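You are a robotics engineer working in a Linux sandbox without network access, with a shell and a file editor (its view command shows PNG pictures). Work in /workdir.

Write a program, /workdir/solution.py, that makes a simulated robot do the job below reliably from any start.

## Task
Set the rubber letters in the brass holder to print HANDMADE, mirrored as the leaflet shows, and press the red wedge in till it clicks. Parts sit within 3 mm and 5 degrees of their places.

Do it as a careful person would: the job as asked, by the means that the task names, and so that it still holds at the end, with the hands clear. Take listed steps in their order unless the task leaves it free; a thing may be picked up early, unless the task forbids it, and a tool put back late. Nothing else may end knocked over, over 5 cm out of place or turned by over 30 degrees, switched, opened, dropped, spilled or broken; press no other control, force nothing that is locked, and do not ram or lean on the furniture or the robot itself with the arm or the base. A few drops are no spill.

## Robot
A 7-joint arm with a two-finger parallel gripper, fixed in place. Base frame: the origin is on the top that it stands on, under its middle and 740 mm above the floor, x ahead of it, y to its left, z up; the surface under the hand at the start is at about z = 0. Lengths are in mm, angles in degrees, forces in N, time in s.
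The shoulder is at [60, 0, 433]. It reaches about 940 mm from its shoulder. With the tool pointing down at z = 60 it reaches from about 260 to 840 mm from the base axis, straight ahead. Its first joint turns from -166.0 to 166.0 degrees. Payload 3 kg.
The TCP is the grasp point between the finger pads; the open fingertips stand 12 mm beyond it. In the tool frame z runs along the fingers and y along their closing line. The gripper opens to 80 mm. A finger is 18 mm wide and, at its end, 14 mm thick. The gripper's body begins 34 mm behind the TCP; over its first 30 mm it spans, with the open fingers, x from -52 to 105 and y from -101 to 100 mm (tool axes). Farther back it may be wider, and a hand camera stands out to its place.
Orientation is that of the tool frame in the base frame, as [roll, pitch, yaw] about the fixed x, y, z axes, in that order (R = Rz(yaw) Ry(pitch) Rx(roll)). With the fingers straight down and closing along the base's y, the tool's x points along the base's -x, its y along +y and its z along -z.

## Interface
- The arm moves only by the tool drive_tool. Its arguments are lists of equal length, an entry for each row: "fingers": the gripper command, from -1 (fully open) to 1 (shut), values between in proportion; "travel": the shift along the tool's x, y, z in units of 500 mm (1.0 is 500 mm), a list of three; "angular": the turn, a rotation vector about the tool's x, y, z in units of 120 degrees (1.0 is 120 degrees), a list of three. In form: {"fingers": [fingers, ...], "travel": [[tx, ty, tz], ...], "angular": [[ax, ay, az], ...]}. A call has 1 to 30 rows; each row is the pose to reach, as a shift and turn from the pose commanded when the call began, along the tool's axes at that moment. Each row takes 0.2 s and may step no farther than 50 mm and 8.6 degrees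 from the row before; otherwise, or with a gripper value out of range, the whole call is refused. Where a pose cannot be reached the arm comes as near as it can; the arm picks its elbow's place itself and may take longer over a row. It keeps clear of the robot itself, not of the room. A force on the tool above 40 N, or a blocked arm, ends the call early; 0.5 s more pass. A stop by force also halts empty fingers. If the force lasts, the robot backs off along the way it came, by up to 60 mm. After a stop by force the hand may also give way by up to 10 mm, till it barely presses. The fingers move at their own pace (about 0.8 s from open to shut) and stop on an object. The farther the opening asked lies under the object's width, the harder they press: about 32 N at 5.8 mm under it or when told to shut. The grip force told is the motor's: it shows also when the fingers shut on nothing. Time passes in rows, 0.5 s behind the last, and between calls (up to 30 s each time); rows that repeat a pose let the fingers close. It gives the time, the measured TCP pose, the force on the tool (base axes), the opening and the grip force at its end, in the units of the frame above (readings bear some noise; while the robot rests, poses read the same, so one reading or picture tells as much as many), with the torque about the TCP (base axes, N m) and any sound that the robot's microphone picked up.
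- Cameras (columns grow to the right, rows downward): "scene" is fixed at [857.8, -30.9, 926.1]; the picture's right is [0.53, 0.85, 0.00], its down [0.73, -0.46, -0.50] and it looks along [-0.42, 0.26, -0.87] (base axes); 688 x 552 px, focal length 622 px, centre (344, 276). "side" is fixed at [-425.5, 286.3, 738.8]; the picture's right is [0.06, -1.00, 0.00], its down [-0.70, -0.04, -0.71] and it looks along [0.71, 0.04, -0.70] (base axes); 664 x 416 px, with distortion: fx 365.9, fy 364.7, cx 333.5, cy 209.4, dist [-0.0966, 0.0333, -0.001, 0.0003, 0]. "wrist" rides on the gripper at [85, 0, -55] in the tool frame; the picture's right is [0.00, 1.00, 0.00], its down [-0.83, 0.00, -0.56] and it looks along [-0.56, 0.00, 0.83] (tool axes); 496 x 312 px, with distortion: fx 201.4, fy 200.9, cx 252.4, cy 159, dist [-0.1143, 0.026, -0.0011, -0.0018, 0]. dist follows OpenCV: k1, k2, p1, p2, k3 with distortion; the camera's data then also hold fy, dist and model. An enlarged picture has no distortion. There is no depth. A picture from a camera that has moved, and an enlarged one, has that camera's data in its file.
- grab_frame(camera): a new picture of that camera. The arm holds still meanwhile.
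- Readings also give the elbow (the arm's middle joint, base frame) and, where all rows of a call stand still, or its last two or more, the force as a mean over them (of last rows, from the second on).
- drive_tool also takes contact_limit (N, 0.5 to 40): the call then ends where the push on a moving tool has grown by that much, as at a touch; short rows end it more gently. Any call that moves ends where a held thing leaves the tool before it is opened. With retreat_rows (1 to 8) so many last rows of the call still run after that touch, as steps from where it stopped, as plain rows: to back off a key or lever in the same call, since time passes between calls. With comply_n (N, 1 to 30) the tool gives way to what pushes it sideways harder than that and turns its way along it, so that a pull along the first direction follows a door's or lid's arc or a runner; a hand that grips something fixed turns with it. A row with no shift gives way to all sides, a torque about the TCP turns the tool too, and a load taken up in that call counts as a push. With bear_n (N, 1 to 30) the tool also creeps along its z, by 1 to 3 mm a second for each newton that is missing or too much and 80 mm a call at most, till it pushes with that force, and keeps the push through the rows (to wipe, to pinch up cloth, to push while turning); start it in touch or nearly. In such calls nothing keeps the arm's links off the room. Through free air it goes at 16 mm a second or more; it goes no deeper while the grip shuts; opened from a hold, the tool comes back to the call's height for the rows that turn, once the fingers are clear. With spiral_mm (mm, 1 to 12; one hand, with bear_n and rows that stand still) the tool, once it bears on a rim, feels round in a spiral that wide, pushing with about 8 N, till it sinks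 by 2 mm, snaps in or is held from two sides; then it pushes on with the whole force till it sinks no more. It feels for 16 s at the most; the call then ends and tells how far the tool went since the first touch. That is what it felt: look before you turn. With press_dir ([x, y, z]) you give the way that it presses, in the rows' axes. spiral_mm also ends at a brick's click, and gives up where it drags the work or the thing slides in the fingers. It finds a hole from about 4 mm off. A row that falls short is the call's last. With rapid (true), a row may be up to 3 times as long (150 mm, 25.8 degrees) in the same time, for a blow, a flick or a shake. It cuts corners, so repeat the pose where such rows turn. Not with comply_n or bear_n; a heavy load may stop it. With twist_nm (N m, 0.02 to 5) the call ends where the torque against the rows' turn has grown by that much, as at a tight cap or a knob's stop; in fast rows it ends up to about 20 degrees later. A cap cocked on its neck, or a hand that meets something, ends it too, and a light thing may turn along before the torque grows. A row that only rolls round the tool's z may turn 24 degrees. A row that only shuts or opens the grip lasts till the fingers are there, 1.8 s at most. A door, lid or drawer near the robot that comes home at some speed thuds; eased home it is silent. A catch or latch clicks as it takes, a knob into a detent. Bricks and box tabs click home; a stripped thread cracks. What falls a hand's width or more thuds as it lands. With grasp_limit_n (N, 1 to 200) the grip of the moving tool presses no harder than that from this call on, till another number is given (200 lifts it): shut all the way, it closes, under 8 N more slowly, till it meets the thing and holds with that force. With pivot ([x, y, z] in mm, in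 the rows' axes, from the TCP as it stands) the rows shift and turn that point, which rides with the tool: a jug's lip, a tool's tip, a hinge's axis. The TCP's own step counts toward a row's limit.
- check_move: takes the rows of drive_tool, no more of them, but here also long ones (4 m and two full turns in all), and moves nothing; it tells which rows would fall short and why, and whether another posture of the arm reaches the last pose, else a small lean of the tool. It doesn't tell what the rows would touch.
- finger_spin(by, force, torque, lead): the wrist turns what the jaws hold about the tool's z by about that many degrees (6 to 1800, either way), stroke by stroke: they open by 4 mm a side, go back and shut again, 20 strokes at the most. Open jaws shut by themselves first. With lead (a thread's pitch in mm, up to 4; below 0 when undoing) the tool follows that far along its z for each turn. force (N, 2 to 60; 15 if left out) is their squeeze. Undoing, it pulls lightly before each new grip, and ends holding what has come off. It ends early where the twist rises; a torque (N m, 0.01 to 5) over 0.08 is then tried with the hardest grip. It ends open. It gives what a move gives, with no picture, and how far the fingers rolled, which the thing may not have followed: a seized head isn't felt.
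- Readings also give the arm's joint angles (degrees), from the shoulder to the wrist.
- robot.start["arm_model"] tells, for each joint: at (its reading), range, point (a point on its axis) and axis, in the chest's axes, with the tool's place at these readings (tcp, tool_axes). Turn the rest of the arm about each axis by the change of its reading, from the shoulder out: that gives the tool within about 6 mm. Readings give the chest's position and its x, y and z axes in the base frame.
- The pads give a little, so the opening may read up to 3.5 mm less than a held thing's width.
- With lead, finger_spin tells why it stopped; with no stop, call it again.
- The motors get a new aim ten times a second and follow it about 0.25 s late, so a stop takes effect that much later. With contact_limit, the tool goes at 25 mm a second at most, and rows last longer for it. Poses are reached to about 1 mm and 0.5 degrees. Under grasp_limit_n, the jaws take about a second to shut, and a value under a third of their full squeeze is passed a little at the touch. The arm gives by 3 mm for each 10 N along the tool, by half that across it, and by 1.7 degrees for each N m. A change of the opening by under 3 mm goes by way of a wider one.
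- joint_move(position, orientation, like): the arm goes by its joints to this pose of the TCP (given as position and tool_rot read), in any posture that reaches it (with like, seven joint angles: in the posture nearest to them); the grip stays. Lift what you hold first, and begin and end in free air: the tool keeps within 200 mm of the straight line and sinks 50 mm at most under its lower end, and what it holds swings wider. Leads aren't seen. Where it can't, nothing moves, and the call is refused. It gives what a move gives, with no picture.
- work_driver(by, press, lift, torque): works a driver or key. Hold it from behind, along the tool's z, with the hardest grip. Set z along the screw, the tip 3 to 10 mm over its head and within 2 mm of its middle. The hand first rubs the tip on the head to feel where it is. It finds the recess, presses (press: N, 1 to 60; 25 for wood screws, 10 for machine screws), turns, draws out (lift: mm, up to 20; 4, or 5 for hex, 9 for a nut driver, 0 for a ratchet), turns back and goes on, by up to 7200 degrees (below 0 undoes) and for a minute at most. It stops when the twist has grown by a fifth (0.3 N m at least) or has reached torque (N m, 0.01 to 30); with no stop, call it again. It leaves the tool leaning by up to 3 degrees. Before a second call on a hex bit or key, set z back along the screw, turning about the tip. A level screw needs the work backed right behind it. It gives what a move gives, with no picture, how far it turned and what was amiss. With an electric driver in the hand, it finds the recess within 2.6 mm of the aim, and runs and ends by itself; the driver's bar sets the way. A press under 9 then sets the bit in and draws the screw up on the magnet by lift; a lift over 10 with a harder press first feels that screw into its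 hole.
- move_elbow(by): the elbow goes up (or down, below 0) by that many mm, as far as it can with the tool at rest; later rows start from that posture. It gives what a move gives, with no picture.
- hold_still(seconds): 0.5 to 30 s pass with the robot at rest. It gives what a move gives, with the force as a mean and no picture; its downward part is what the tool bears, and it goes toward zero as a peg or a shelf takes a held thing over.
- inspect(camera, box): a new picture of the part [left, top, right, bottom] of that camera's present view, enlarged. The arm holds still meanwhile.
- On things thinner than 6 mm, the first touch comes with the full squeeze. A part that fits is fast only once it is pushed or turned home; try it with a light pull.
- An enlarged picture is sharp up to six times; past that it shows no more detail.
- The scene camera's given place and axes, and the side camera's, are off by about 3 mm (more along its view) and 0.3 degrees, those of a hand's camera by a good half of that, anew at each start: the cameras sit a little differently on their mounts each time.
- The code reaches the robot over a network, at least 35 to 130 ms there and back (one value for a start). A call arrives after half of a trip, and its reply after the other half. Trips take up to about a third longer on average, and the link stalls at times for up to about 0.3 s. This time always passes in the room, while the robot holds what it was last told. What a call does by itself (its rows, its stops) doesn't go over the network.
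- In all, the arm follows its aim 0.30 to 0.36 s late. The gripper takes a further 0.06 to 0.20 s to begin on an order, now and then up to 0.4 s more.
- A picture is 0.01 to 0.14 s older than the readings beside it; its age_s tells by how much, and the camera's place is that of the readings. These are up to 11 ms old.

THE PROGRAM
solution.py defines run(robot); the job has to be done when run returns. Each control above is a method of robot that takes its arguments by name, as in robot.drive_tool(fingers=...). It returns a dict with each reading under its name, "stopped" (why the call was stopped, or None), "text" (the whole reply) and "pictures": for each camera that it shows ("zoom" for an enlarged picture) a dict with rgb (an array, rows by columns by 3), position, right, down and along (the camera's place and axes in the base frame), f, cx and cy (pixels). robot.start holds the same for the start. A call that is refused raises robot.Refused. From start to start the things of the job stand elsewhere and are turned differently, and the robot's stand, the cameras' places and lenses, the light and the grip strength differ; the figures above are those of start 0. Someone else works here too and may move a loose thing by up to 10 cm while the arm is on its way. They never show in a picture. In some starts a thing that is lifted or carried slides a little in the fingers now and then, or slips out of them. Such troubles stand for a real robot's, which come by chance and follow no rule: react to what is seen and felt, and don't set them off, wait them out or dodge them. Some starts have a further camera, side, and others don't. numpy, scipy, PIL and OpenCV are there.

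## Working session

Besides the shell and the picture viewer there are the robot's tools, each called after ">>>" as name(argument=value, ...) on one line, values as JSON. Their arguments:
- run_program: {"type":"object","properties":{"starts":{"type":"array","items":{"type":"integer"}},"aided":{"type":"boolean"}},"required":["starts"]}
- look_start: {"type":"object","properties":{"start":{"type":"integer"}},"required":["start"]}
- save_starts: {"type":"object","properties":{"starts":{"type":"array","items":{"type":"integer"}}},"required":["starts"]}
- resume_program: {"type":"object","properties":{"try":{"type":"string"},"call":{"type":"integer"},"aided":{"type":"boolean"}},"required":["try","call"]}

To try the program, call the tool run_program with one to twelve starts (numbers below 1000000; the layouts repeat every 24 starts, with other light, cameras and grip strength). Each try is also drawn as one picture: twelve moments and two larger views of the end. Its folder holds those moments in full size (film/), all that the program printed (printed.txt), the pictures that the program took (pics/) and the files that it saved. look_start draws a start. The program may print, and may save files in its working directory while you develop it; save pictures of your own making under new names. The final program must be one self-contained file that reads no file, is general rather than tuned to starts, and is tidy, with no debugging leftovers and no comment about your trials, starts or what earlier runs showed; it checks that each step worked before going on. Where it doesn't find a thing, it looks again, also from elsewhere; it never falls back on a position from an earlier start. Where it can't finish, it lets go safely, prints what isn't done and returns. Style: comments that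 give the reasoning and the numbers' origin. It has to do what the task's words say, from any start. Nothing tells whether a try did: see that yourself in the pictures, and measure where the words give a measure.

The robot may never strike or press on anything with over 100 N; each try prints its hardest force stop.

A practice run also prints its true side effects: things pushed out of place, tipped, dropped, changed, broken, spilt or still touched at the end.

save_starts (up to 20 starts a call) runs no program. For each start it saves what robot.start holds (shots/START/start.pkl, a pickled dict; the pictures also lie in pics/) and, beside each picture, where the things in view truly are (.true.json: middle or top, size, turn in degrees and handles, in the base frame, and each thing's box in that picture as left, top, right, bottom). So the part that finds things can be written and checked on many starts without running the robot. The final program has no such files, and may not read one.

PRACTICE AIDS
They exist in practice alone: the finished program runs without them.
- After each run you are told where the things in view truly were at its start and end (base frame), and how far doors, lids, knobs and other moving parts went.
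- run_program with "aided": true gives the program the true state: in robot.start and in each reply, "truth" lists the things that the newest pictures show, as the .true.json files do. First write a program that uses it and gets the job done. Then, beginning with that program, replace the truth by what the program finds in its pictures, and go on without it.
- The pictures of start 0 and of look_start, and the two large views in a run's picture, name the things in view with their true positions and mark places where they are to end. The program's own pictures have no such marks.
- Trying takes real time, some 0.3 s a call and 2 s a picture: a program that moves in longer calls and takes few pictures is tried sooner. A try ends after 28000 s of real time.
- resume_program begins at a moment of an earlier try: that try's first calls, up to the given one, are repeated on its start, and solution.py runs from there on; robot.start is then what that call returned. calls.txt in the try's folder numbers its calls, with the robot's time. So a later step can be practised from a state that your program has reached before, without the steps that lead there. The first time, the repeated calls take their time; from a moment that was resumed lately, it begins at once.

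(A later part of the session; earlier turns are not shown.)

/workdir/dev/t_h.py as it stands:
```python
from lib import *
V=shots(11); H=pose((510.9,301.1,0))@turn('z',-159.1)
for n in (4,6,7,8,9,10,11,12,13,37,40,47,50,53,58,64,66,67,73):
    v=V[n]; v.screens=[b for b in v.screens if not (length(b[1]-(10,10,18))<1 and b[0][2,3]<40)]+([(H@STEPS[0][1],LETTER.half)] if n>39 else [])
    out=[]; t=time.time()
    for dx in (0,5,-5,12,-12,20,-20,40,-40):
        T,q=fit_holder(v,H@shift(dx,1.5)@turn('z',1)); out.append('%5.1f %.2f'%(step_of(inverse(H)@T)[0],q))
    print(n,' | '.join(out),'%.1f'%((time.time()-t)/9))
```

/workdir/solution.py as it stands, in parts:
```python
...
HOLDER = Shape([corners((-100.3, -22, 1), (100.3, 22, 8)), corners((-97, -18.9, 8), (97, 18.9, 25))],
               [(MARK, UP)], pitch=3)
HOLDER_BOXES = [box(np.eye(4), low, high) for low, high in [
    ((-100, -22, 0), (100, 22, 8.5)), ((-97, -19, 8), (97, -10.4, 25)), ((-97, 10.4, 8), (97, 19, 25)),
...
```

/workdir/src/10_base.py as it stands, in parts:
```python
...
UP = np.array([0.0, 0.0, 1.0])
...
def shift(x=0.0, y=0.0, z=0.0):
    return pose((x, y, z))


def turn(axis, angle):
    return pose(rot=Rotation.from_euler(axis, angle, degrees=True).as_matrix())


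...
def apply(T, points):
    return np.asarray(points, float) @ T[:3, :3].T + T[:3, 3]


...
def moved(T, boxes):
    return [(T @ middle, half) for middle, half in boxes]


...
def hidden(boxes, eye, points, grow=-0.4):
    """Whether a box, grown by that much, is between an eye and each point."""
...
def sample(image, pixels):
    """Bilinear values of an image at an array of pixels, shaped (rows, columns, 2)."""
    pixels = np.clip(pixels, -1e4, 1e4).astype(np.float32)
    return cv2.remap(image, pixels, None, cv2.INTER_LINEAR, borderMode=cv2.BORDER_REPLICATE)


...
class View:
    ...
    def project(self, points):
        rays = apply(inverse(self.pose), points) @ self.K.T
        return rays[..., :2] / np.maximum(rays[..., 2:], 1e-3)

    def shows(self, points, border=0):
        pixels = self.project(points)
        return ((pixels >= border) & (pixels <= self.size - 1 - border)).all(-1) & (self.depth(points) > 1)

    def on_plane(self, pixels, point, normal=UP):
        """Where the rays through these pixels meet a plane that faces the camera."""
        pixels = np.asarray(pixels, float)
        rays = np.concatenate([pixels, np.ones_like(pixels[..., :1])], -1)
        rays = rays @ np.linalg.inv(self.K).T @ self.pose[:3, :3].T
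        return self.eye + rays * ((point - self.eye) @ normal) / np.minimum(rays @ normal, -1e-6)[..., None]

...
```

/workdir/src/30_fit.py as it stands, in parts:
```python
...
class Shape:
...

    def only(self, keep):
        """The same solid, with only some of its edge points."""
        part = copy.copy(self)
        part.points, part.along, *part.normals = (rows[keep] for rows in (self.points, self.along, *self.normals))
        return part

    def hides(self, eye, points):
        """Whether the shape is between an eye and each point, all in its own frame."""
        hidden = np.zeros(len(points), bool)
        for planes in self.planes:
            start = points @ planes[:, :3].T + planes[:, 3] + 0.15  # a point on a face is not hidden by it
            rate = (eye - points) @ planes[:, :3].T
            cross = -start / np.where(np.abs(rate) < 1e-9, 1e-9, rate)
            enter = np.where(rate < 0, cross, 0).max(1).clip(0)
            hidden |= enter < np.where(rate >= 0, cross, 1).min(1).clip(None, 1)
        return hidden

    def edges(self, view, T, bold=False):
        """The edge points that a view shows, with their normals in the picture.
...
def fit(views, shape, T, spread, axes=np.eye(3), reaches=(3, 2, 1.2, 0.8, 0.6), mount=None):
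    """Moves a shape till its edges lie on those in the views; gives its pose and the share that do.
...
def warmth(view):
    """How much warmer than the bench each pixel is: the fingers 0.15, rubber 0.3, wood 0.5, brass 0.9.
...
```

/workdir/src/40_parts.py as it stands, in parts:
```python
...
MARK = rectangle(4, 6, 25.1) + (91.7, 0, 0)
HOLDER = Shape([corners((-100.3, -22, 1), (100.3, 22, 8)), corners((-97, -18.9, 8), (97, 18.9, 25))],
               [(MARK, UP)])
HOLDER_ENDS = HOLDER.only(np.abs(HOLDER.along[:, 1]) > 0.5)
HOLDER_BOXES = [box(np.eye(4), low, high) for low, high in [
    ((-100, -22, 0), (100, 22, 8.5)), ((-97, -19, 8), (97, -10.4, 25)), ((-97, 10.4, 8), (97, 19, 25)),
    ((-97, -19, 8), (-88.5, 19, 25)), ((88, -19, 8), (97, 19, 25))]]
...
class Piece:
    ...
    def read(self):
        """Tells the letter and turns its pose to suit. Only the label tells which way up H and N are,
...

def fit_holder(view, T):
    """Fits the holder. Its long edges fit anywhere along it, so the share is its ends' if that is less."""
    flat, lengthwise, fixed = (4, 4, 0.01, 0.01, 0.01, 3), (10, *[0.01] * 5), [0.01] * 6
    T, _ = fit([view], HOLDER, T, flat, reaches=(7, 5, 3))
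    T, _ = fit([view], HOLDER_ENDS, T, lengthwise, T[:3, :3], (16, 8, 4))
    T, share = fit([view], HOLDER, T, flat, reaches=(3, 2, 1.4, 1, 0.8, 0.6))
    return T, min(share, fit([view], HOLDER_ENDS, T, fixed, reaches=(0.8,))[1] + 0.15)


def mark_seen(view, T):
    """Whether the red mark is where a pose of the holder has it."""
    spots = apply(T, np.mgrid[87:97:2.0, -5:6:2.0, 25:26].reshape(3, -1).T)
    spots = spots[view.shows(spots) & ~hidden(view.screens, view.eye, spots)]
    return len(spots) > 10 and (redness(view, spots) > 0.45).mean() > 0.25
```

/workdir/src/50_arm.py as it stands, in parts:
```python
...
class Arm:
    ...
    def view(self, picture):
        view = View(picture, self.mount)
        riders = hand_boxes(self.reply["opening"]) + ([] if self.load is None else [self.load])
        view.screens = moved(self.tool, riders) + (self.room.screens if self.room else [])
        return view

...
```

```bash
cd /workdir; python3 - <<'E'
p='src/30_fit.py'; s=open(p).read()
a=s.index('    def only(self'); b=s.index('    def hides(self')
s=s[:a]+s[b:]
open(p,'w').write(s)
p='src/40_parts.py'; s=open(p).read()
s=s.replace('''               [(MARK, UP)])
HOLDER_ENDS = HOLDER.only(np.abs(HOLDER.along[:, 1]) > 0.5)
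''','''               [(MARK, UP)], pitch=3)
''')
a=s.index('def fit_holder('); b=s.index('def mark_seen')
s=s[:a]+'''def ends_shown(view, brass, T):
    """For each end of the holder in plain view, how well the brass stops there: up to 1."""
    scores = []
    for end in (T, T @ turn("z", 180)):
        # Lines 3 to 4 mm inside and outside the end's lower and upper edges.
        inside, beyond = (apply(end, [(x, y, z) for x, z in lines for y in range(-16, 17, 4)])
                          for lines in (((97, 3), (94, 22)), ((104, 0), (101, 28))))
        beyond = view.on_plane(view.project(beyond), np.zeros(3))
        beyond = beyond[~hidden(moved(T, HOLDER_BOXES), view.eye, beyond, 1.5)]
        inside, beyond = (spots[view.shows(spots) & ~hidden(view.screens, view.eye, spots, 1.5)]
                          for spots in (inside, beyond))
        if min(len(inside), len(beyond)) > 3:
            scores.append(sample(brass, view.project(inside)[None]).mean() - sample(brass, view.project(beyond)[None]).mean())
    return np.array(scores)


def fit_holder(view, T, ends):
    """The holder's pose, or None unless that many of its ends show: its long edges fit anywhere along it."""
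    flat, brass = (4, 4, 0.01, 0.01, 0.01, 3), (warmth(view) > 0.35).astype(np.float32)
    T, _ = fit([view], HOLDER, T, flat, reaches=(7, 5, 3))
    slides = np.arange(-30, 31, 1.5)
    scores = np.array([(ends_shown(view, brass, T @ shift(x)) - 0.3).sum() for x in slides])
    T = T @ shift(np.median(slides[scores > scores.max() - 0.1]))
    T, share = fit([view], HOLDER, T, flat, reaches=(3, 2, 1.4, 1, 0.8, 0.6))
    scores = ends_shown(view, brass, T)
    return T if share > 0.45 and (scores > 0.6).sum() >= ends else None


'''+s[b:]
open(p,'w').write(s)
E
cd dev; sed -i "s/T,q=fit_holder(v,H@shift(dx,1.5)@turn('z',1)); out.append.*/T=fit_holder(v,H@shift(dx,1.5)@turn('z',1),1); out.append(' None' if T is None else '%5.1f'%step_of(inverse(H)@T)[0])/; s/,'%.1f'%((time.time()-t)\/9))/,'%.1f'%((time.time()-t)\/9),ends_shown(v,(warmth(v)>.35).astype(np.float32),H))/" t_h.py; OMP_NUM_THREADS=1 python3 t_h.py
```

```text
4   1.4 |   1.4 |   1.5 |   1.4 |   1.4 |   1.4 |   1.4 |   5.9 |  None 0.4 [1. 1.]
6  -0.0 |  -0.0 |  -0.0 |  -0.0 |  -0.0 |  -0.0 |  -0.0 |  None |  None 0.4 [1.]
7   1.2 |   1.2 |   1.2 |   1.2 |   1.2 |   1.2 |   1.2 |   1.2 |  None 0.4 [1. 1.]
8   1.4 |   1.4 |   1.3 |   1.4 |   1.3 |   1.4 |   1.4 |   1.4 |  None 0.4 [1.]
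9   1.2 |   1.2 |   1.2 |   1.3 |   1.3 |   1.2 |   1.2 |  None |  None 0.3 [1.]
10   1.2 |   1.2 |   1.2 |   1.2 |   1.2 |   1.2 |   1.2 |   4.5 |  None 0.3 [1.]
11  -1.7 |  -1.7 |  -1.7 |  -1.7 |  -1.7 |  -1.7 |  -1.7 |  None |  None 0.3 [1. 1.]
12  -1.5 |  -1.5 |  -1.6 |  -1.5 |  -1.5 |  -1.5 |  -1.5 |  None |  None 0.3 [1.]
13  -1.9 |  -1.9 |  -1.9 |  -1.9 |  -1.9 |  -1.9 |  -1.9 |  None |  None 0.3 [1.]
37  -0.1 |  -0.1 |  -0.2 |  -0.1 |  -0.1 |  -0.2 |  -0.1 |  None |  None 0.3 [1.]
40  None |  None |  None |  None |  None |  None |  None |  None |  None 0.3 []
47  None |  None |  None |  None |  None |  None |  None |  None |  None 0.3 []
50   1.1 |   0.8 |   0.9 |   1.0 |   0.7 |   0.7 |   0.9 |  None |  None 0.4 [1.]
53  None |  None |  None |  None |  None |  None |  None |  None |  None 0.4 []
58   0.8 |   0.8 |   0.8 |   0.8 |   0.8 |   0.8 |   0.8 |  None |  None 0.4 [1.]
64  None |  None |  None |  None |  None |  None |  None |  None |  None 0.4 []
66   0.6 |   0.6 |   0.6 |   0.6 |   0.6 |   0.6 |   0.6 |   0.6 |  None 0.4 [1. 1.]
67   0.6 |   0.6 |   0.6 |   0.6 |   0.6 |   0.6 |   0.6 |   0.6 |  None 0.5 [1. 1.]
73  None |  None |  None |  None |  None |  None |  None |  None |  None 0.5 []
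```

```bash
cd /workdir; wc -l src/*.py; cat src/10_base.py src/20_leaflet.py
```

```text
   172 src/10_base.py
    71 src/20_leaflet.py
   194 src/30_fit.py
   239 src/40_parts.py
   366 src/50_arm.py
   285 src/60_bench.py
   278 src/70_plan.py
   341 src/80_job.py
  1946 total
"""Sets the rubber letters in the brass holder to print HANDMADE and locks them with the wedge.

Lengths are in mm, angles in degrees, forces in N. A pose is a 4 x 4 matrix into the base frame.
"""
import collections
import copy
import itertools

import cv2
import numpy as np
from scipy.optimize import minimize
from scipy.spatial import ConvexHull
from scipy.spatial.transform import Rotation


# ---------------------------------------------------------------------------------------------
# Poses and pictures
# ---------------------------------------------------------------------------------------------

UP = np.array([0.0, 0.0, 1.0])


def pose(at=(0, 0, 0), rot=None):
    out = np.eye(4)
    out[:3, 3] = at
    if rot is not None:
        out[:3, :3] = rot
    return out


def shift(x=0.0, y=0.0, z=0.0):
    return pose((x, y, z))


def turn(axis, angle):
    return pose(rot=Rotation.from_euler(axis, angle, degrees=True).as_matrix())


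def nudge(step):
    """The pose of a small step: three shifts and a rotation vector."""
    return pose(step[:3], Rotation.from_rotvec(step[3:6], degrees=True).as_matrix())


def step_of(T):
    return np.r_[T[:3, 3], Rotation.from_matrix(T[:3, :3]).as_rotvec(degrees=True)]


def inverse(T):
    return pose(-T[:3, :3].T @ T[:3, 3], T[:3, :3].T)


def apply(T, points):
    return np.asarray(points, float) @ T[:3, :3].T + T[:3, 3]


def heading(vector):
    return np.degrees(np.arctan2(vector[1], vector[0]))


def length(vector):
    return np.linalg.norm(vector, axis=-1)


def apart(A, B):
    """Distance and angle between two poses."""
    step = step_of(inverse(A) @ B)
    return length(step[:3]), length(step[3:])


def corners(low, high):
    return np.array(list(itertools.product(*zip(low, high))), float)


def box(frame, low, high):
    """A box: the pose of its middle and its half sizes."""
    low, high = np.array(low, float), np.array(high, float)
    return frame @ pose((low + high) / 2), (high - low) / 2


def moved(T, boxes):
    return [(T @ middle, half) for middle, half in boxes]


def gap_to(obstacle, points):
    """Distance of points from a box, below 0 inside it."""
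    middle, half = obstacle
    local = inverse(middle)[:3].astype(np.float32)
    flat = np.moveaxis(points, -1, 0).reshape(3, -1).astype(np.float32, copy=False)
    over = np.abs(local[:, :3] @ flat + local[:, 3:]) - np.float32(half)[:, None]
    gaps = np.sqrt((np.maximum(over, 0) ** 2).sum(0)) + np.minimum(over.max(0), 0)
    return gaps.reshape(np.shape(points)[:-1])


def hidden(boxes, eye, points, grow=-0.4):
    """Whether a box, grown by that much, is between an eye and each point."""
    blocked = np.zeros(np.broadcast(eye, points).shape[:-1], bool)
    for middle, half in boxes:
        begin, end = apply(inverse(middle), eye), apply(inverse(middle), points)
        cuts = [(side * (half + grow) - begin) / (end - begin + 1e-9) for side in (-1, 1)]
        blocked |= np.minimum(*cuts).max(-1).clip(0) < np.maximum(*cuts).min(-1).clip(None, 1)
    return blocked


def sample(image, pixels):
    """Bilinear values of an image at an array of pixels, shaped (rows, columns, 2)."""
    pixels = np.clip(pixels, -1e4, 1e4).astype(np.float32)
    return cv2.remap(image, pixels, None, cv2.INTER_LINEAR, borderMode=cv2.BORDER_REPLICATE)


def blur(image, sigma):
    return cv2.GaussianBlur(image, (0, 0), sigma)


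class View:
    """A picture as a pinhole camera would take it, with the camera's pose."""

    def __init__(self, picture, mount=None):
        axes = np.array([picture["right"], picture["down"], picture["along"]], float).T
        self.told = pose(picture["position"], Rotation.from_matrix(axes).as_matrix())
        self.pose = self.told if mount is None else self.told @ mount
        self.K = np.array([[picture["f"], 0, picture["cx"]],
                           [0, picture.get("fy") or picture["f"], picture["cy"]], [0, 0, 1]], float)
        self.dist = np.array(picture["dist"] if picture.get("dist") is not None else np.zeros(5))
        rgb = np.ascontiguousarray(picture["rgb"][..., :3])
        if self.dist.any():
            rgb = cv2.undistort(rgb, self.K, self.dist)
        self.rgb = rgb.astype(np.float32)
        self.size = np.array(rgb.shape[1::-1])
        self.screens = []  # boxes that were in the way when it was taken

    @property
    def eye(self):
        return self.pose[:3, 3]

    def depth(self, points):
        return apply(inverse(self.pose), points)[..., 2]

    def scale(self, point):
        """Pixels for each mm at that point."""
        return self.K[0, 0] / max(self.depth(point), 1.0)

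    def project(self, points):
        rays = apply(inverse(self.pose), points) @ self.K.T
        return rays[..., :2] / np.maximum(rays[..., 2:], 1e-3)

    def shows(self, points, border=0):
        pixels = self.project(points)
        return ((pixels >= border) & (pixels <= self.size - 1 - border)).all(-1) & (self.depth(points) > 1)

    def on_plane(self, pixels, point, normal=UP):
        """Where the rays through these pixels meet a plane that faces the camera."""
        pixels = np.asarray(pixels, float)
        rays = np.concatenate([pixels, np.ones_like(pixels[..., :1])], -1)
        rays = rays @ np.linalg.inv(self.K).T @ self.pose[:3, :3].T
        return self.eye + rays * ((point - self.eye) @ normal) / np.minimum(rays @ normal, -1e-6)[..., None]

    def around(self, point, scale, half):
        """The square of the view round a point, at that many pixels for each mm; black beyond its edges."""
        zoom = scale / self.scale(point)
        warp = np.c_[np.eye(2) * zoom, half - zoom * self.project(point)]
        part = copy.copy(self)
        part.K, part.size = np.vstack([warp, (0, 0, 1)]) @ self.K, np.full(2, 2 * half + 1)
        part.rgb = cv2.warpAffine(blur(self.rgb, 0.4 / zoom), warp, (2 * half + 1,) * 2)
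        return part

    def flatten(self, image, plane, cell, size, border=cv2.BORDER_REPLICATE):
        """An image of this view, resampled in cells on the xy plane of a pose, from its origin."""
        local = inverse(self.pose) @ plane
        warp = self.K @ np.c_[local[:3, :2] * cell, local[:3, 3]]
        return cv2.warpPerspective(image, warp, size, flags=cv2.INTER_LINEAR | cv2.WARP_INVERSE_MAP,
                                   borderMode=border)


# ---------------------------------------------------------------------------------------------
# The leaflet: it is the one tall thing among the parts, and it tells how the bench runs
# ---------------------------------------------------------------------------------------------

# Its frame: the origin is the middle of its lower edge, x runs along it, y points to the wall.
# The sheet is an A3 page that leans back at 62 degrees on a stand 193 mm deep.
SHEET_WIDTH, SHEET_HEIGHT, SHEET_SLOPE, STAND_DEPTH = 420, 297, 62, 193
# The title and the twelve drawings as strokes on the sheet, as measured on rectified pictures.
SHEET_STROKES = [(-182, 284, -20, 284), (-181, 227, -114, 213), (-49, 208, -8, 201), (41, 210, 92, 201),
                 (132, 212, 191, 202), (-180, 128, -110, 115), (-88, 129, -12, 116), (13, 129, 79, 117),
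                 (113, 129, 170, 119), (-191, 41, -142, 32), (-90, 41, -51, 34), (16, 56, 84, 44),
                 (115, 45, 185, 45)]


def sheet_pattern(cell):
    """How much darker than its surroundings each cell of the sheet is."""
    ink = np.zeros((SHEET_HEIGHT, SHEET_WIDTH), np.float32)
    for u0, v0, u1, v1 in SHEET_STROKES:
        cv2.line(ink, (u0 + SHEET_WIDTH // 2, v0), (u1 + SHEET_WIDTH // 2, v1), 1.0, 22)
    ink = blur(ink, 0.6 * cell) - blur(ink, 25)
    ink = ink[cell:-cell:cell, cell:-cell:cell]
    return ink - ink.mean()


def sheet_match(view, blue, frame, pattern, cell, slide=0):
    """Correlation of a view with the sheet, for each cell that the frame may slide along its x."""
    plane = frame @ turn("x", SHEET_SLOPE) @ shift(cell - SHEET_WIDTH / 2 - slide * cell, cell)
    if apply(inverse(plane), view.eye)[2] < 40:
        return np.zeros(2 * slide + 1)
    flat = view.flatten(blue, plane, cell, (pattern.shape[1] + 2 * slide, pattern.shape[0]),
                        cv2.BORDER_CONSTANT)
    along = apply(plane, np.outer(np.arange(flat.shape[1]), (cell, 0, 0)) + (0, SHEET_HEIGHT / 2, 0))
    seen = ((flat > 2.5) & (view.depth(along) > 60)).astype(np.float32)
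    around = blur(flat * seen, 25 / cell) / (blur(seen, 25 / cell) + 1e-3)
    ink = np.clip(around - flat, -0.2, 0.4) * seen
    # The floor under the energy keeps a bare wall from matching by its noise.
    energy = np.convolve((ink * ink).sum(0), np.ones(pattern.shape[1]), "valid") + 0.003 * pattern.size
    return cv2.matchTemplate(ink, pattern, cv2.TM_CCORR)[0] / np.sqrt(energy * (pattern ** 2).sum())


def locate_leaflet(views, guess=None):
    """The leaflet's frame and the best correlation that a view has with it."""
    blues = [blur(np.log(view.rgb[..., 2] + 15), 1.2) for view in views]

    def refine(frame, cell):
        pattern = sheet_pattern(cell)

        def matches(step):
            moved = frame @ shift(*step[:2]) @ turn("z", step[2])
            return np.array([sheet_match(v, b, moved, pattern, cell)[0] for v, b in zip(views, blues)])

        found = minimize(lambda step: -(np.maximum(matches(step), 0) ** 2).sum(), np.zeros(3),
                         method="Nelder-Mead",
                         options=dict(initial_simplex=np.vstack([np.zeros(3), np.diag([8, 8, 2.0])]),
                                      xatol=0.3, fatol=1e-3))
        return -found.fun, frame @ shift(*found.x[:2]) @ turn("z", found.x[2]), matches(found.x).max()

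    guesses = [guess]
    if guess is None:
        # It faces the robot from within the arm's reach; every such place is tried in coarse steps.
        cell, slide, tried = 12, 70, []
        pattern = sheet_pattern(cell)
        for yaw, away in itertools.product(range(0, 360, 4), range(200, 860, 14)):
            frame = turn("z", yaw) @ shift(y=away)
            score = sum(np.maximum(sheet_match(v, b, frame, pattern, cell, slide), 0) ** 2
                        for v, b in zip(views, blues))
            tried.append((score.max(), frame @ shift((score.argmax() - slide) * cell)))
        guesses = [frame for _, frame in sorted(tried, key=lambda entry: -entry[0])[:6]]
    return max((refine(frame, 6) for frame in guesses), key=lambda entry: entry[0])[1:]
```

```bash
cd /workdir; cat src/30_fit.py src/40_parts.py
```

```text
# ---------------------------------------------------------------------------------------------
# Fitting solid models to the edges in pictures
# ---------------------------------------------------------------------------------------------

class Shape:
    """Convex parts, and outlines drawn on them, as points along their edges.

    An outline is a closed polygon with the normal of the face that bears it.
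    """

    def __init__(self, parts, outlines=(), pitch=1.5):
        self.vertices = np.vstack(parts)
        self.half = np.abs(self.vertices).max(0)
        self.planes, lines = [], []
        for part in parts:
            planes = np.unique(ConvexHull(part).equations.round(5), axis=0)
            self.planes.append(planes)
            on_plane = np.abs(part @ planes[:, :3].T + planes[:, 3]) < 1e-2
            for a, b in itertools.combinations(range(len(part)), 2):
                normals = planes[on_plane[a] & on_plane[b], :3]
                if len(normals) == 2:
                    lines.append((part[a], part[b], *normals))
        for polygon, normal in outlines:
            lines += [(a, b, normal, normal) for a, b in zip(polygon, np.roll(polygon, -1, 0))]
        rows = []
        for a, b, first, second in lines:
            count = int(round(length(b - a) / pitch))
            rows += [(a + (b - a) * (k + 0.5) / count, (b - a) / length(b - a), first, second)
                     for k in range(count)]
        self.points, self.along, *self.normals = np.array(rows, float).transpose(1, 0, 2)

    def hides(self, eye, points):
        """Whether the shape is between an eye and each point, all in its own frame."""
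        hidden = np.zeros(len(points), bool)
        for planes in self.planes:
            start = points @ planes[:, :3].T + planes[:, 3] + 0.15  # a point on a face is not hidden by it
            rate = (eye - points) @ planes[:, :3].T
            cross = -start / np.where(np.abs(rate) < 1e-9, 1e-9, rate)
            enter = np.where(rate < 0, cross, 0).max(1).clip(0)
            hidden |= enter < np.where(rate >= 0, cross, 1).min(1).clip(None, 1)
        return hidden

    def edges(self, view, T, bold=False):
        """The edge points that a view shows, with their normals in the picture.

        Soft creases between two faces that are both in view are left out: they hardly show.
        The bold edges are the outer contour and the outlines.
        """
        eye = apply(inverse(T), view.eye)
        first, second = (((eye - self.points) * normal).sum(1) > 0 for normal in self.normals)
        bend = (self.normals[0] * self.normals[1]).sum(1)
        keep = (first | second) & ~(first & second & (bend > 0.5) & (bend < 0.999))
        keep &= ~self.hides(eye, self.points) & view.shows(apply(T, self.points), 3)
        if bold:
            behind = self.points + (self.points - eye)
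            keep &= (bend > 0.999) | ((first ^ second) & ~self.hides(eye, behind))
        keep[keep] = ~hidden(view.screens, view.eye, apply(T, self.points[keep]))
        points = self.points[keep]
        along = view.project(apply(T, points + 0.2 * self.along[keep])) - view.project(apply(T, points))
        return points, along[:, ::-1] * (1, -1) / (length(along)[:, None] + 1e-9)


def tints(rgb):
    """Red over blue and red over green, as logarithms, which a shadow hardly changes."""
    logs = np.log(rgb + 8)
    return logs[..., :1] - logs[..., 2:0:-1]


def find_edges(view, pixels, normals, reach, by_tint):
    """For each point, the offset along its normal of the likeliest edge, and that edge's contrast.

    Tint alone passes over shadows and highlights; plain colours place an edge without bias.
    """
    sigma = max(0.8, reach / 7)
    offsets = np.linspace(-reach - sigma, reach + sigma, 41)
    profile = sample(blur(view.rgb, sigma), pixels[:, None] + offsets[:, None] * normals[:, None])
    if by_tint:
        profile = 0.5 * tints(profile)
    else:
        profile = profile @ np.array([[0.25, 0.25, 0.25], [1.2, 0, -1.2], [1.2, -1.2, 0]]).T
        profile /= profile[..., :1].mean(1, keepdims=True) + 20
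    slope = length(np.gradient(profile, offsets, axis=1)) * sigma
    peak = (slope[:, 1:-1] >= slope[:, :-2]) & (slope[:, 1:-1] > slope[:, 2:])
    best = (peak * np.sqrt(slope[:, 1:-1]) * np.exp(-0.7 * (offsets[1:-1] / reach) ** 2)).argmax(1)
    rows = np.arange(len(pixels))
    before, at, after = (slope[rows, best + k] for k in range(3))
    between = np.clip(0.5 * (after - before) / (2 * at - before - after + 1e-9), -0.5, 0.5)
    return offsets[best + 1] + between * (offsets[1] - offsets[0]), at * peak[rows, best]


def fit(views, shape, T, spread, axes=np.eye(3), reaches=(3, 2, 1.2, 0.8, 0.6), mount=None):
    """Moves a shape till its edges lie on those in the views; gives its pose and the share that do.

    The spread says how far it may be from T: three shifts and three turns along the given axes.
    Each round looks for edges within one of the reaches; the wide ones use only the bold edges and
    tint, so as not to catch on a parallel edge nearby. With a mount, the hand camera's place is
    solved for too and given as a third result.
    """
    frame = pose(T[:3, 3], axes)
    # The hand camera is said to be off by about 1.7 mm and 0.17 degrees.
    spread = np.array([*spread, *([2, 2, 2, 0.2, 0.2, 0.2] if mount is not None else [])], float)
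    state = np.r_[np.zeros(6), step_of(mount) if mount is not None else []]

    def placed(state):
        if mount is not None:
            for view in views:
                view.pose = view.told @ nudge(state[6:])
        return frame @ nudge(state) @ inverse(frame) @ T

    def across(state):
        """Where each edge point lies along its normal, in mm."""
        now = placed(state)
        return np.concatenate([(view.project(apply(now, points)) * normals).sum(1) / scale
                               for view, points, normals, scale in seen])

    share = 0.0
    for reach in reaches:
        now, seen, offsets, contrast = placed(state), [], [], []
        for view in views:
            points, normals = shape.edges(view, now, bold=reach > 1.5)
            if len(points):
                scale = view.scale(apply(now, points.mean(0)))
                found = find_edges(view, view.project(apply(now, points)), normals, max(reach * scale, 2),
                                   by_tint=reach > 1.5)
                seen.append((view, points, normals, scale))
                offsets.append(found[0] / scale)
                contrast.append(found[1])
        if sum(map(len, offsets)) < 20:
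            share = 0.0
            break
        offsets, contrast, here = np.concatenate(offsets), np.concatenate(contrast), across(state)
        slopes = np.array([across(state + 0.01 * unit) - here for unit in np.eye(len(state))]).T / 0.01
        # Sensor noise gives contrasts up to about 0.015. An edge point counts as good to 0.4 mm,
        # more than its own noise, as neighbours err alike.
        trust, step = np.clip((contrast - 0.012) / 0.04, 0, 1), np.zeros(len(state))
        for _ in range(5):
            weights = trust / (1 + ((offsets - slopes @ step) / (0.35 * reach)) ** 2) ** 2 / 0.4 ** 2
            step = np.linalg.solve(slopes.T * weights @ slopes + np.diag(spread ** -2),
                                   slopes.T @ (weights * offsets) - state / spread ** 2)
        state = state + step
        share = np.mean(np.exp(-((offsets - slopes @ step) / 0.3) ** 2) * (contrast > 0.02))
    return (placed(state), share) + ((nudge(state[6:]),) if mount is not None else ())


def warmth(view):
    """How much warmer than the bench each pixel is: the fingers 0.15, rubber 0.3, wood 0.5, brass 0.9.

    The grey bench is the coldest thing that fills much of a picture, so it gives the camera's cast.
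    """
    tint = tints(blur(view.rgb, 0.8))[..., 0]
    return tint - np.percentile(tint[view.rgb.any(-1)], 20)


def match(view, shape, poses, radius, normal=UP):
    """Slides a shape's picture over a view, for poses about one point, in a plane through each.

    Gives scores (up to 1) and poses, the best first. Half of a score is for edges that run as the
    shape's do, half for a warm inside with a cold rim.
    """
    centre, size = poses[0][:3, 3], length(shape.half)
    scale = 6.4 / np.sqrt(size)  # coarse enough that an edge 5 degrees askew still counts
    half, slide = int(1.25 * size * scale) + 5, int(radius * scale)
    part = view.around(centre, scale, half + slide)
    seen = cv2.erode(part.rgb.any(-1).astype(np.uint8), np.ones((5, 5), np.uint8)) > 0
    if not seen.any():
        return []
    pixels = np.dstack(np.meshgrid(*map(np.arange, part.size)))
    known = hidden(view.screens, part.eye, part.on_plane(pixels, np.zeros(3)), 0.5)
    colours = blur(np.dstack([0.4 * np.log(part.rgb.mean(-1) + 12), tints(part.rgb)]), 0.9)
    down, right = np.gradient(colours, axis=(0, 1))
    # Doubled angles make the two signs of a slope alike. Slopes of 0.03 a pixel are clear edges.
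    runs = np.dstack([(right ** 2 - down ** 2).sum(-1), 2 * (right * down).sum(-1)])
    runs /= length(runs)[..., None] + 0.03 ** 2
    field = np.dstack([runs * seen[..., None], np.clip((warmth(part) - 0.18) / 0.08, -1, 1) * seen * ~known])
    far = np.hypot(*np.ogrid[-slide:slide + 1, -slide:slide + 1]) > slide
    bare, found = copy.copy(part), []
    bare.screens = []
    for T in poses:
        points, normals = shape.edges(bare, T)
        column, row = (bare.project(apply(T, points)) - slide).round().astype(int).clip(0, 2 * half).T
        template = np.zeros((2 * half + 1, 2 * half + 1, 3), np.float32)
        template[row, column, :2] = np.c_[normals[:, 0] ** 2 - normals[:, 1] ** 2, 2 * normals.prod(1)]
        template /= 2 * max(len(set(zip(row, column))), 1)
        inside = np.zeros(template.shape[:2], np.uint8)
        hull = cv2.convexHull((bare.project(apply(T, shape.vertices)) - slide).round().astype(np.int32))
        cv2.fillConvexPoly(inside, hull, 1)
        rim = cv2.dilate(inside, np.ones((9, 9), np.uint8)) - inside
        template[..., 2] = inside / (4.0 * inside.sum() + 1) - rim / (4.0 * rim.sum() + 1)
        scores = cv2.matchTemplate(field.astype(np.float32), template, cv2.TM_CCORR) - far
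        _, score, _, offset = cv2.minMaxLoc(scores)
        at = part.on_plane(part.project(T[:3, 3]) + offset - slide, T[:3, 3], normal)
        found.append((score, pose(at, T[:3, :3])))
    return sorted(found, key=lambda entry: -entry[0])

# ---------------------------------------------------------------------------------------------
# The parts, as measured in enlarged pictures, and how they are found and read
# ---------------------------------------------------------------------------------------------

def rectangle(half_x, half_y, z):
    return np.array([(-half_x, -half_y, z), (half_x, -half_y, z), (half_x, half_y, z), (-half_x, half_y, z)])


def seam(half_x, half_y, z):
    """A line round a block, as an outline on each of its sides."""
    ring = rectangle(half_x, half_y, z)
    return [(ring[[k, (k + 1) % 4]], normal)
            for k, normal in enumerate([(0, -1, 0), (1, 0, 0), (0, 1, 0), (-1, 0, 0)])]


# The holder's origin is under its middle and its x points to the red mark. A piece's origin is its
# middle, and in its place its axes are the holder's: a letter has its rubber at +z and its label
# at -y, the wedge has its tip at -z and its slope at +x.
MARK = rectangle(4, 6, 25.1) + (91.7, 0, 0)
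HOLDER = Shape([corners((-100.3, -22, 1), (100.3, 22, 8)), corners((-97, -18.9, 8), (97, 18.9, 25))],
               [(MARK, UP)], pitch=3)
HOLDER_BOXES = [box(np.eye(4), low, high) for low, high in [
    ((-100, -22, 0), (100, 22, 8.5)), ((-97, -19, 8), (97, -10.4, 25)), ((-97, 10.4, 8), (97, 19, 25)),
    ((-97, -19, 8), (-88.5, 19, 25)), ((88, -19, 8), (97, 19, 25))]]
LETTER = Shape([np.vstack([corners((-10, -10, -17), (10, 10, 14)), rectangle(9, 9, -18)]),
                corners((-9.6, -9.6, 14), (9.6, 9.6, 16.5))], seam(10, 10, 14))
WEDGE = Shape([np.vstack([corners((-7.5, -9.9, 3), (7.5, 9.9, 22)), rectangle(4.15, 9.9, -22) - (3.35, 0, 0)])],
              seam(7.5, 9.9, 3))

# The leaflet's steps, from the holder's plain end: HANDMADE reads mirrored from above. The channel's
# floor is 9 mm up, it begins 88.5 mm from the middle, and the letters are 20 mm wide.
STEPS = [(name, shift(-78.5 + 20 * k, 0, 27)) for k, name in enumerate("EDAMDNAH")]
STEPS.append(("wedge", shift(79.5, 0, 31)))

# The faces that a piece can rest on, each with the turn after which it looks the same.
RESTS = {LETTER: [(np.eye(4), 90), (turn("y", 90), 360), (turn("y", 180), 90)],
         WEDGE: [(turn(axis, angle), 360) for axis, angle in
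                 [("y", 0), ("y", -90), ("y", 75), ("y", 180), ("x", 90), ("x", -90)]]}

# The middle lines of the letters' strokes as they show on the rubber, mirrored. O, R, S and T are
# the spare letters in the boards.
GLYPHS = {
    "A": [[(-5, -7.5), (0, 7.5), (5, -7.5)], [(-3, -2.4), (3, -2.4)]],
    "D": [[(4.6, 5.7), (0, 5.7), (-3, 4.5), (-4.9, 1.5), (-4.9, -1.5), (-3, -4.6), (0, -5.8), (4.6, -5.8),
           (4.6, 5.7)]],
    "E": [[(-7, 5.7), (4.3, 5.7), (4.3, -5.7), (-7, -5.7)], [(-4.6, 0), (4.3, 0)]],
    "H": [[(-4.7, -8), (-4.7, 8)], [(4.7, -8), (4.7, 8)], [(-4.7, 0), (4.7, 0)]],
    "M": [[(-5.1, -8), (-5.1, 7), (-3.8, 7), (0, -7), (3.8, 7), (5.1, 7), (5.1, -8)]],
    "N": [[(-4.8, 8), (-4.8, -7), (-4, -7), (4, 7), (4.8, 7), (4.8, -8)]],
    "O": [[(4.9 * np.cos(a), 5.9 * np.sin(a)) for a in np.linspace(0, 2 * np.pi, 17)]],
    "R": [[(4.3, -8), (4.3, 5.6), (-2.5, 5.6), (-4.6, 3.5), (-4.6, 1.3), (-2.5, -0.7), (4.3, -0.7)],
          [(-1.5, -1), (-5.5, -7.5)]],
    "S": [[(-4.2, 3.3), (-2.8, 5.2), (0, 5.8), (3, 5.2), (4.2, 3), (2.8, 1), (-2.8, -1), (-4.6, -3.3),
           (-3, -5.5), (0, -5.9), (3, -5.4), (4.8, -3)]],
    "T": [[(-7, 5.7), (7, 5.7)], [(0, 5.7), (0, -8)]]}
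# The rubber's face, and the label, which is 0.62 times as large and not mirrored.
TYPE_FACE = shift(z=16.9)
LABEL_FACE = shift(0, -10, 6.5) @ turn("x", 90) @ np.diag([-0.62, 0.62, 1, 1])
# The turns that leave a letter's block looking the same: the last four swap head and foot.
BLOCK_TURNS = [turn("x", flip) @ turn("z", roll) for flip in (0, 180) for roll in range(0, 360, 90)]


def ink_of(brightness):
    """Strokes, on cells of 0.5 mm, freed of the shading."""
    return blur(brightness, 7) - blur(brightness, 1)


def glyph_ink(strokes):
    """A glyph on 37 x 37 cells. It is 13.2 x 14.4 mm, with strokes 3.2 mm wide."""
    paper = np.ones((185, 185), np.float32)
    cv2.polylines(paper, [(np.array(line) * 10 + 92).round().astype(np.int32) for line in strokes], False, 0, 32)
    paper = np.pad(paper[20:165, 26:159], ((20, 20), (26, 26)), constant_values=1)
    return ink_of(cv2.resize(paper, (37, 37), interpolation=cv2.INTER_AREA))[2:-2, 2:-2]


GLYPH_INKS = [glyph_ink(strokes) for strokes in GLYPHS.values()]


def face_votes(views, face):
    """How much a face speaks for each glyph: from -0.4 if it is bare to 0.6, and 0 if it is unseen."""
    votes, weights = np.zeros(len(GLYPHS)), 0.0
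    for view in views:
        sight = view.eye - face[:3, 3]
        slant, spots = sight @ face[:3, 2] / length(sight), apply(face, rectangle(7, 7, 0.5))
        if slant > 0.3 and view.shows(spots).all() and not hidden(view.screens, view.eye, spots).any():
            sharp = blur(np.log(view.rgb[..., 0] + 12), 0.15 * view.scale(face[:3, 3]))
            ink = ink_of(view.flatten(sharp, face @ shift(-9, -9), 0.5, (37, 37)))
            # Wood grain and noise are far fainter than print, and must not count as much.
            clear = np.clip(ink[4:-4, 4:-4].std() / 0.06, 0, 1)
            scores = [cv2.matchTemplate(ink, glyph, cv2.TM_CCOEFF_NORMED).max() for glyph in GLYPH_INKS]
            votes += slant ** 2 * (clear * np.array(scores) - 0.4)
            weights += slant ** 2
    return votes / max(weights, 0.2)


def redness(view, points):
    """Red over green at these points: 0.25 on wood and brass, 0.6 and more on red."""
    return tints(sample(blur(view.rgb, 1), view.project(points)[None]))[0, :, 1]


def in_view(view, shape, T):
    """The share of a shape that a view shows."""
    spots = apply(T, shape.vertices * 0.7)
    return (view.shows(spots) & ~hidden(view.screens, view.eye, spots)).mean()


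# Of a piece's edges, 0.8 to 0.95 fit where it truly is, and mostly under 0.65 in a wrong pose.
GOOD_FIT = 0.7


def candidates(view, near, radius, levels=(3,)):
    """Shapes and poses of a piece that may rest near a point, on one of these levels; the best first."""
    grid = np.mgrid[-radius:radius:2.0, -radius:radius:2.0, 0:1].reshape(3, -1).T + near
    red = (redness(view, grid) > 0.48).sum() > 20  # 80 mm2, a quarter of the wedge's end
    found, warm = [], warmth(view)
    for shape, level in itertools.product([LETTER, WEDGE] if red else [LETTER], levels):
        poses, tried = [], []
        for rest, period in RESTS[shape]:
            at = view.on_plane(view.project(near), UP * (level - apply(rest, shape.vertices)[:, 2].min()))
            poses += [pose(at) @ turn("z", yaw) @ rest for yaw in range(0, period, 10)]
        for _, T in match(view, shape, poses, radius):
            if len(tried) < 5 and all(apart(T, other)[0] > 5 or apart(T, other)[1] > 15 for other in tried):
                tried.append(T)
                T, share = fit_piece([view], shape, T)
                spots = apply(T, shape.vertices * 0.5)
                is_red = np.median(redness(view, spots)) > 0.45
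                is_brass = np.median(sample(warm, view.project(spots)[None])) > 0.8
                if is_red if shape is WEDGE else not (is_red or is_brass):
                    found.append((share * min(1, in_view(view, shape, T) / 0.6), shape, T))
    return sorted(found, key=lambda entry: -entry[0])


def fit_piece(views, shape, T):
    """Fits a piece flat on a face, or leaning if that is clearly better. A board lifts it by 6 mm."""
    flat = fit(views, shape, T, (4, 4, 3, 0.7, 0.7, 8), reaches=(2.5, 1.6, 1, 0.7, 0.5))
    if flat[1] > 0.8:
        return flat
    leaning = fit(views, shape, flat[0], (4, 4, 4, 15, 15, 10), reaches=(4, 3, 2.5, 1.6, 1, 0.7, 0.5))
    return leaning if leaning[1] > flat[1] + 0.1 else flat


class Piece:
    """A letter or the wedge, with the pictures taken of it where it is now."""

    def __init__(self, shape, T, view):
        self.shape, self.pose, self.views = shape, T, [view]
        self.name, self.oriented, self.studied = None, False, False
        self.read()

    @property
    def centre(self):
        return self.pose[:3, 3]

    @property
    def box(self):
        return self.pose, self.shape.half

    @property
    def level(self):
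        """The height of what it rests on."""
        return max(apply(self.pose, self.shape.vertices)[:, 2].min(), 0.0)

    def read(self):
        """Tells the letter and turns its pose to suit. Only the label tells which way up H and N are,
        and only a look at its profile makes sure of the wedge."""
        if self.shape is WEDGE:
            sights = [(view.eye - self.centre) / length(view.eye - self.centre) for view in self.views]
            self.name, self.oriented = "wedge", np.abs(np.array(sights) @ self.pose[:3, 1]).max() > 0.4
            return
        votes = np.array([face_votes(self.views, self.pose @ block @ TYPE_FACE)
                          + 0.5 * face_votes(self.views, self.pose @ block @ LABEL_FACE) for block in BLOCK_TURNS])
        votes[0] += 0.015  # a tie leaves the pose as it is
        block, glyph = np.unravel_index(votes.argmax(), votes.shape)
        best = votes[block, glyph]
        self.pose = self.pose @ BLOCK_TURNS[block]
        named = best > 0.2 and best - np.delete(votes, glyph, 1).max() > 0.06
        self.name = list(GLYPHS)[glyph] if named else None
        self.oriented = named and best - np.delete(votes[:, glyph], block).max() > 0.08

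    def add(self, view):
        """Refits the piece with one more view; false if that doesn't show it."""
        found = [entry for entry in candidates(view, self.centre, 12, (self.level,)) if entry[1] is self.shape]
        own = fit_piece([view], self.shape, self.pose)
        # Its pose so far wins a tie with the same block in other axes.
        options = [(own[1], own[0], 0.03)] + [(share, T, 0) for share, _, T in found[:2]]
        for views in (self.views[-2:] + [view], [view]):  # the older views are void if it was shifted
            fits = [(*fit_piece(views, self.shape, T), bonus) for share, T, bonus in options if share > GOOD_FIT - 0.1]
            if fits:
                T, share, _ = max(fits, key=lambda entry: entry[1] + entry[2])
                if share > max(option[0] for option in options) - 0.2 and share > GOOD_FIT - 0.1:
                    self.pose, self.views = T, (self.views + [view] if len(views) > 1 else views)
                    self.read()
                    return True
        return False


def match_holder(view, near, radius, yaws):
    """The holder's rough pose near a point, with either end as its x, and its score."""
    score, T = 0.0, pose(near * (1, 1, 0))
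    for reach in (radius, 25):  # once more from where it was found, as the perspective there differs
        found = match(view, HOLDER, [pose(T[:3, 3]) @ turn("z", yaw) for yaw in yaws], reach)
        score, T = found[0] if found else (0.0, T)
    return T, score


def ends_shown(view, brass, T):
    """For each end of the holder in plain view, how well the brass stops there: up to 1."""
    scores = []
    for end in (T, T @ turn("z", 180)):
        # Lines 3 to 4 mm inside and outside the end's lower and upper edges.
        inside, beyond = (apply(end, [(x, y, z) for x, z in lines for y in range(-16, 17, 4)])
                          for lines in (((97, 3), (94, 22)), ((104, 0), (101, 28))))
        beyond = view.on_plane(view.project(beyond), np.zeros(3))
        beyond = beyond[~hidden(moved(T, HOLDER_BOXES), view.eye, beyond, 1.5)]
        inside, beyond = (spots[view.shows(spots) & ~hidden(view.screens, view.eye, spots, 1.5)]
                          for spots in (inside, beyond))
        if min(len(inside), len(beyond)) > 3:
            scores.append(sample(brass, view.project(inside)[None]).mean() - sample(brass, view.project(beyond)[None]).mean())
    return np.array(scores)


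def fit_holder(view, T, ends):
    """The holder's pose, or None unless that many of its ends show: its long edges fit anywhere along it."""
    flat, brass = (4, 4, 0.01, 0.01, 0.01, 3), (warmth(view) > 0.35).astype(np.float32)
    T, _ = fit([view], HOLDER, T, flat, reaches=(7, 5, 3))
    slides = np.arange(-30, 31, 1.5)
    scores = np.array([(ends_shown(view, brass, T @ shift(x)) - 0.3).sum() for x in slides])
    T = T @ shift(np.median(slides[scores > scores.max() - 0.1]))
    T, share = fit([view], HOLDER, T, flat, reaches=(3, 2, 1.4, 1, 0.8, 0.6))
    scores = ends_shown(view, brass, T)
    return T if share > 0.45 and (scores > 0.6).sum() >= ends else None


def mark_seen(view, T):
    """Whether the red mark is where a pose of the holder has it."""
    spots = apply(T, np.mgrid[87:97:2.0, -5:6:2.0, 25:26].reshape(3, -1).T)
    spots = spots[view.shows(spots) & ~hidden(view.screens, view.eye, spots)]
    return len(spots) > 10 and (redness(view, spots) > 0.45).mean() > 0.25
```

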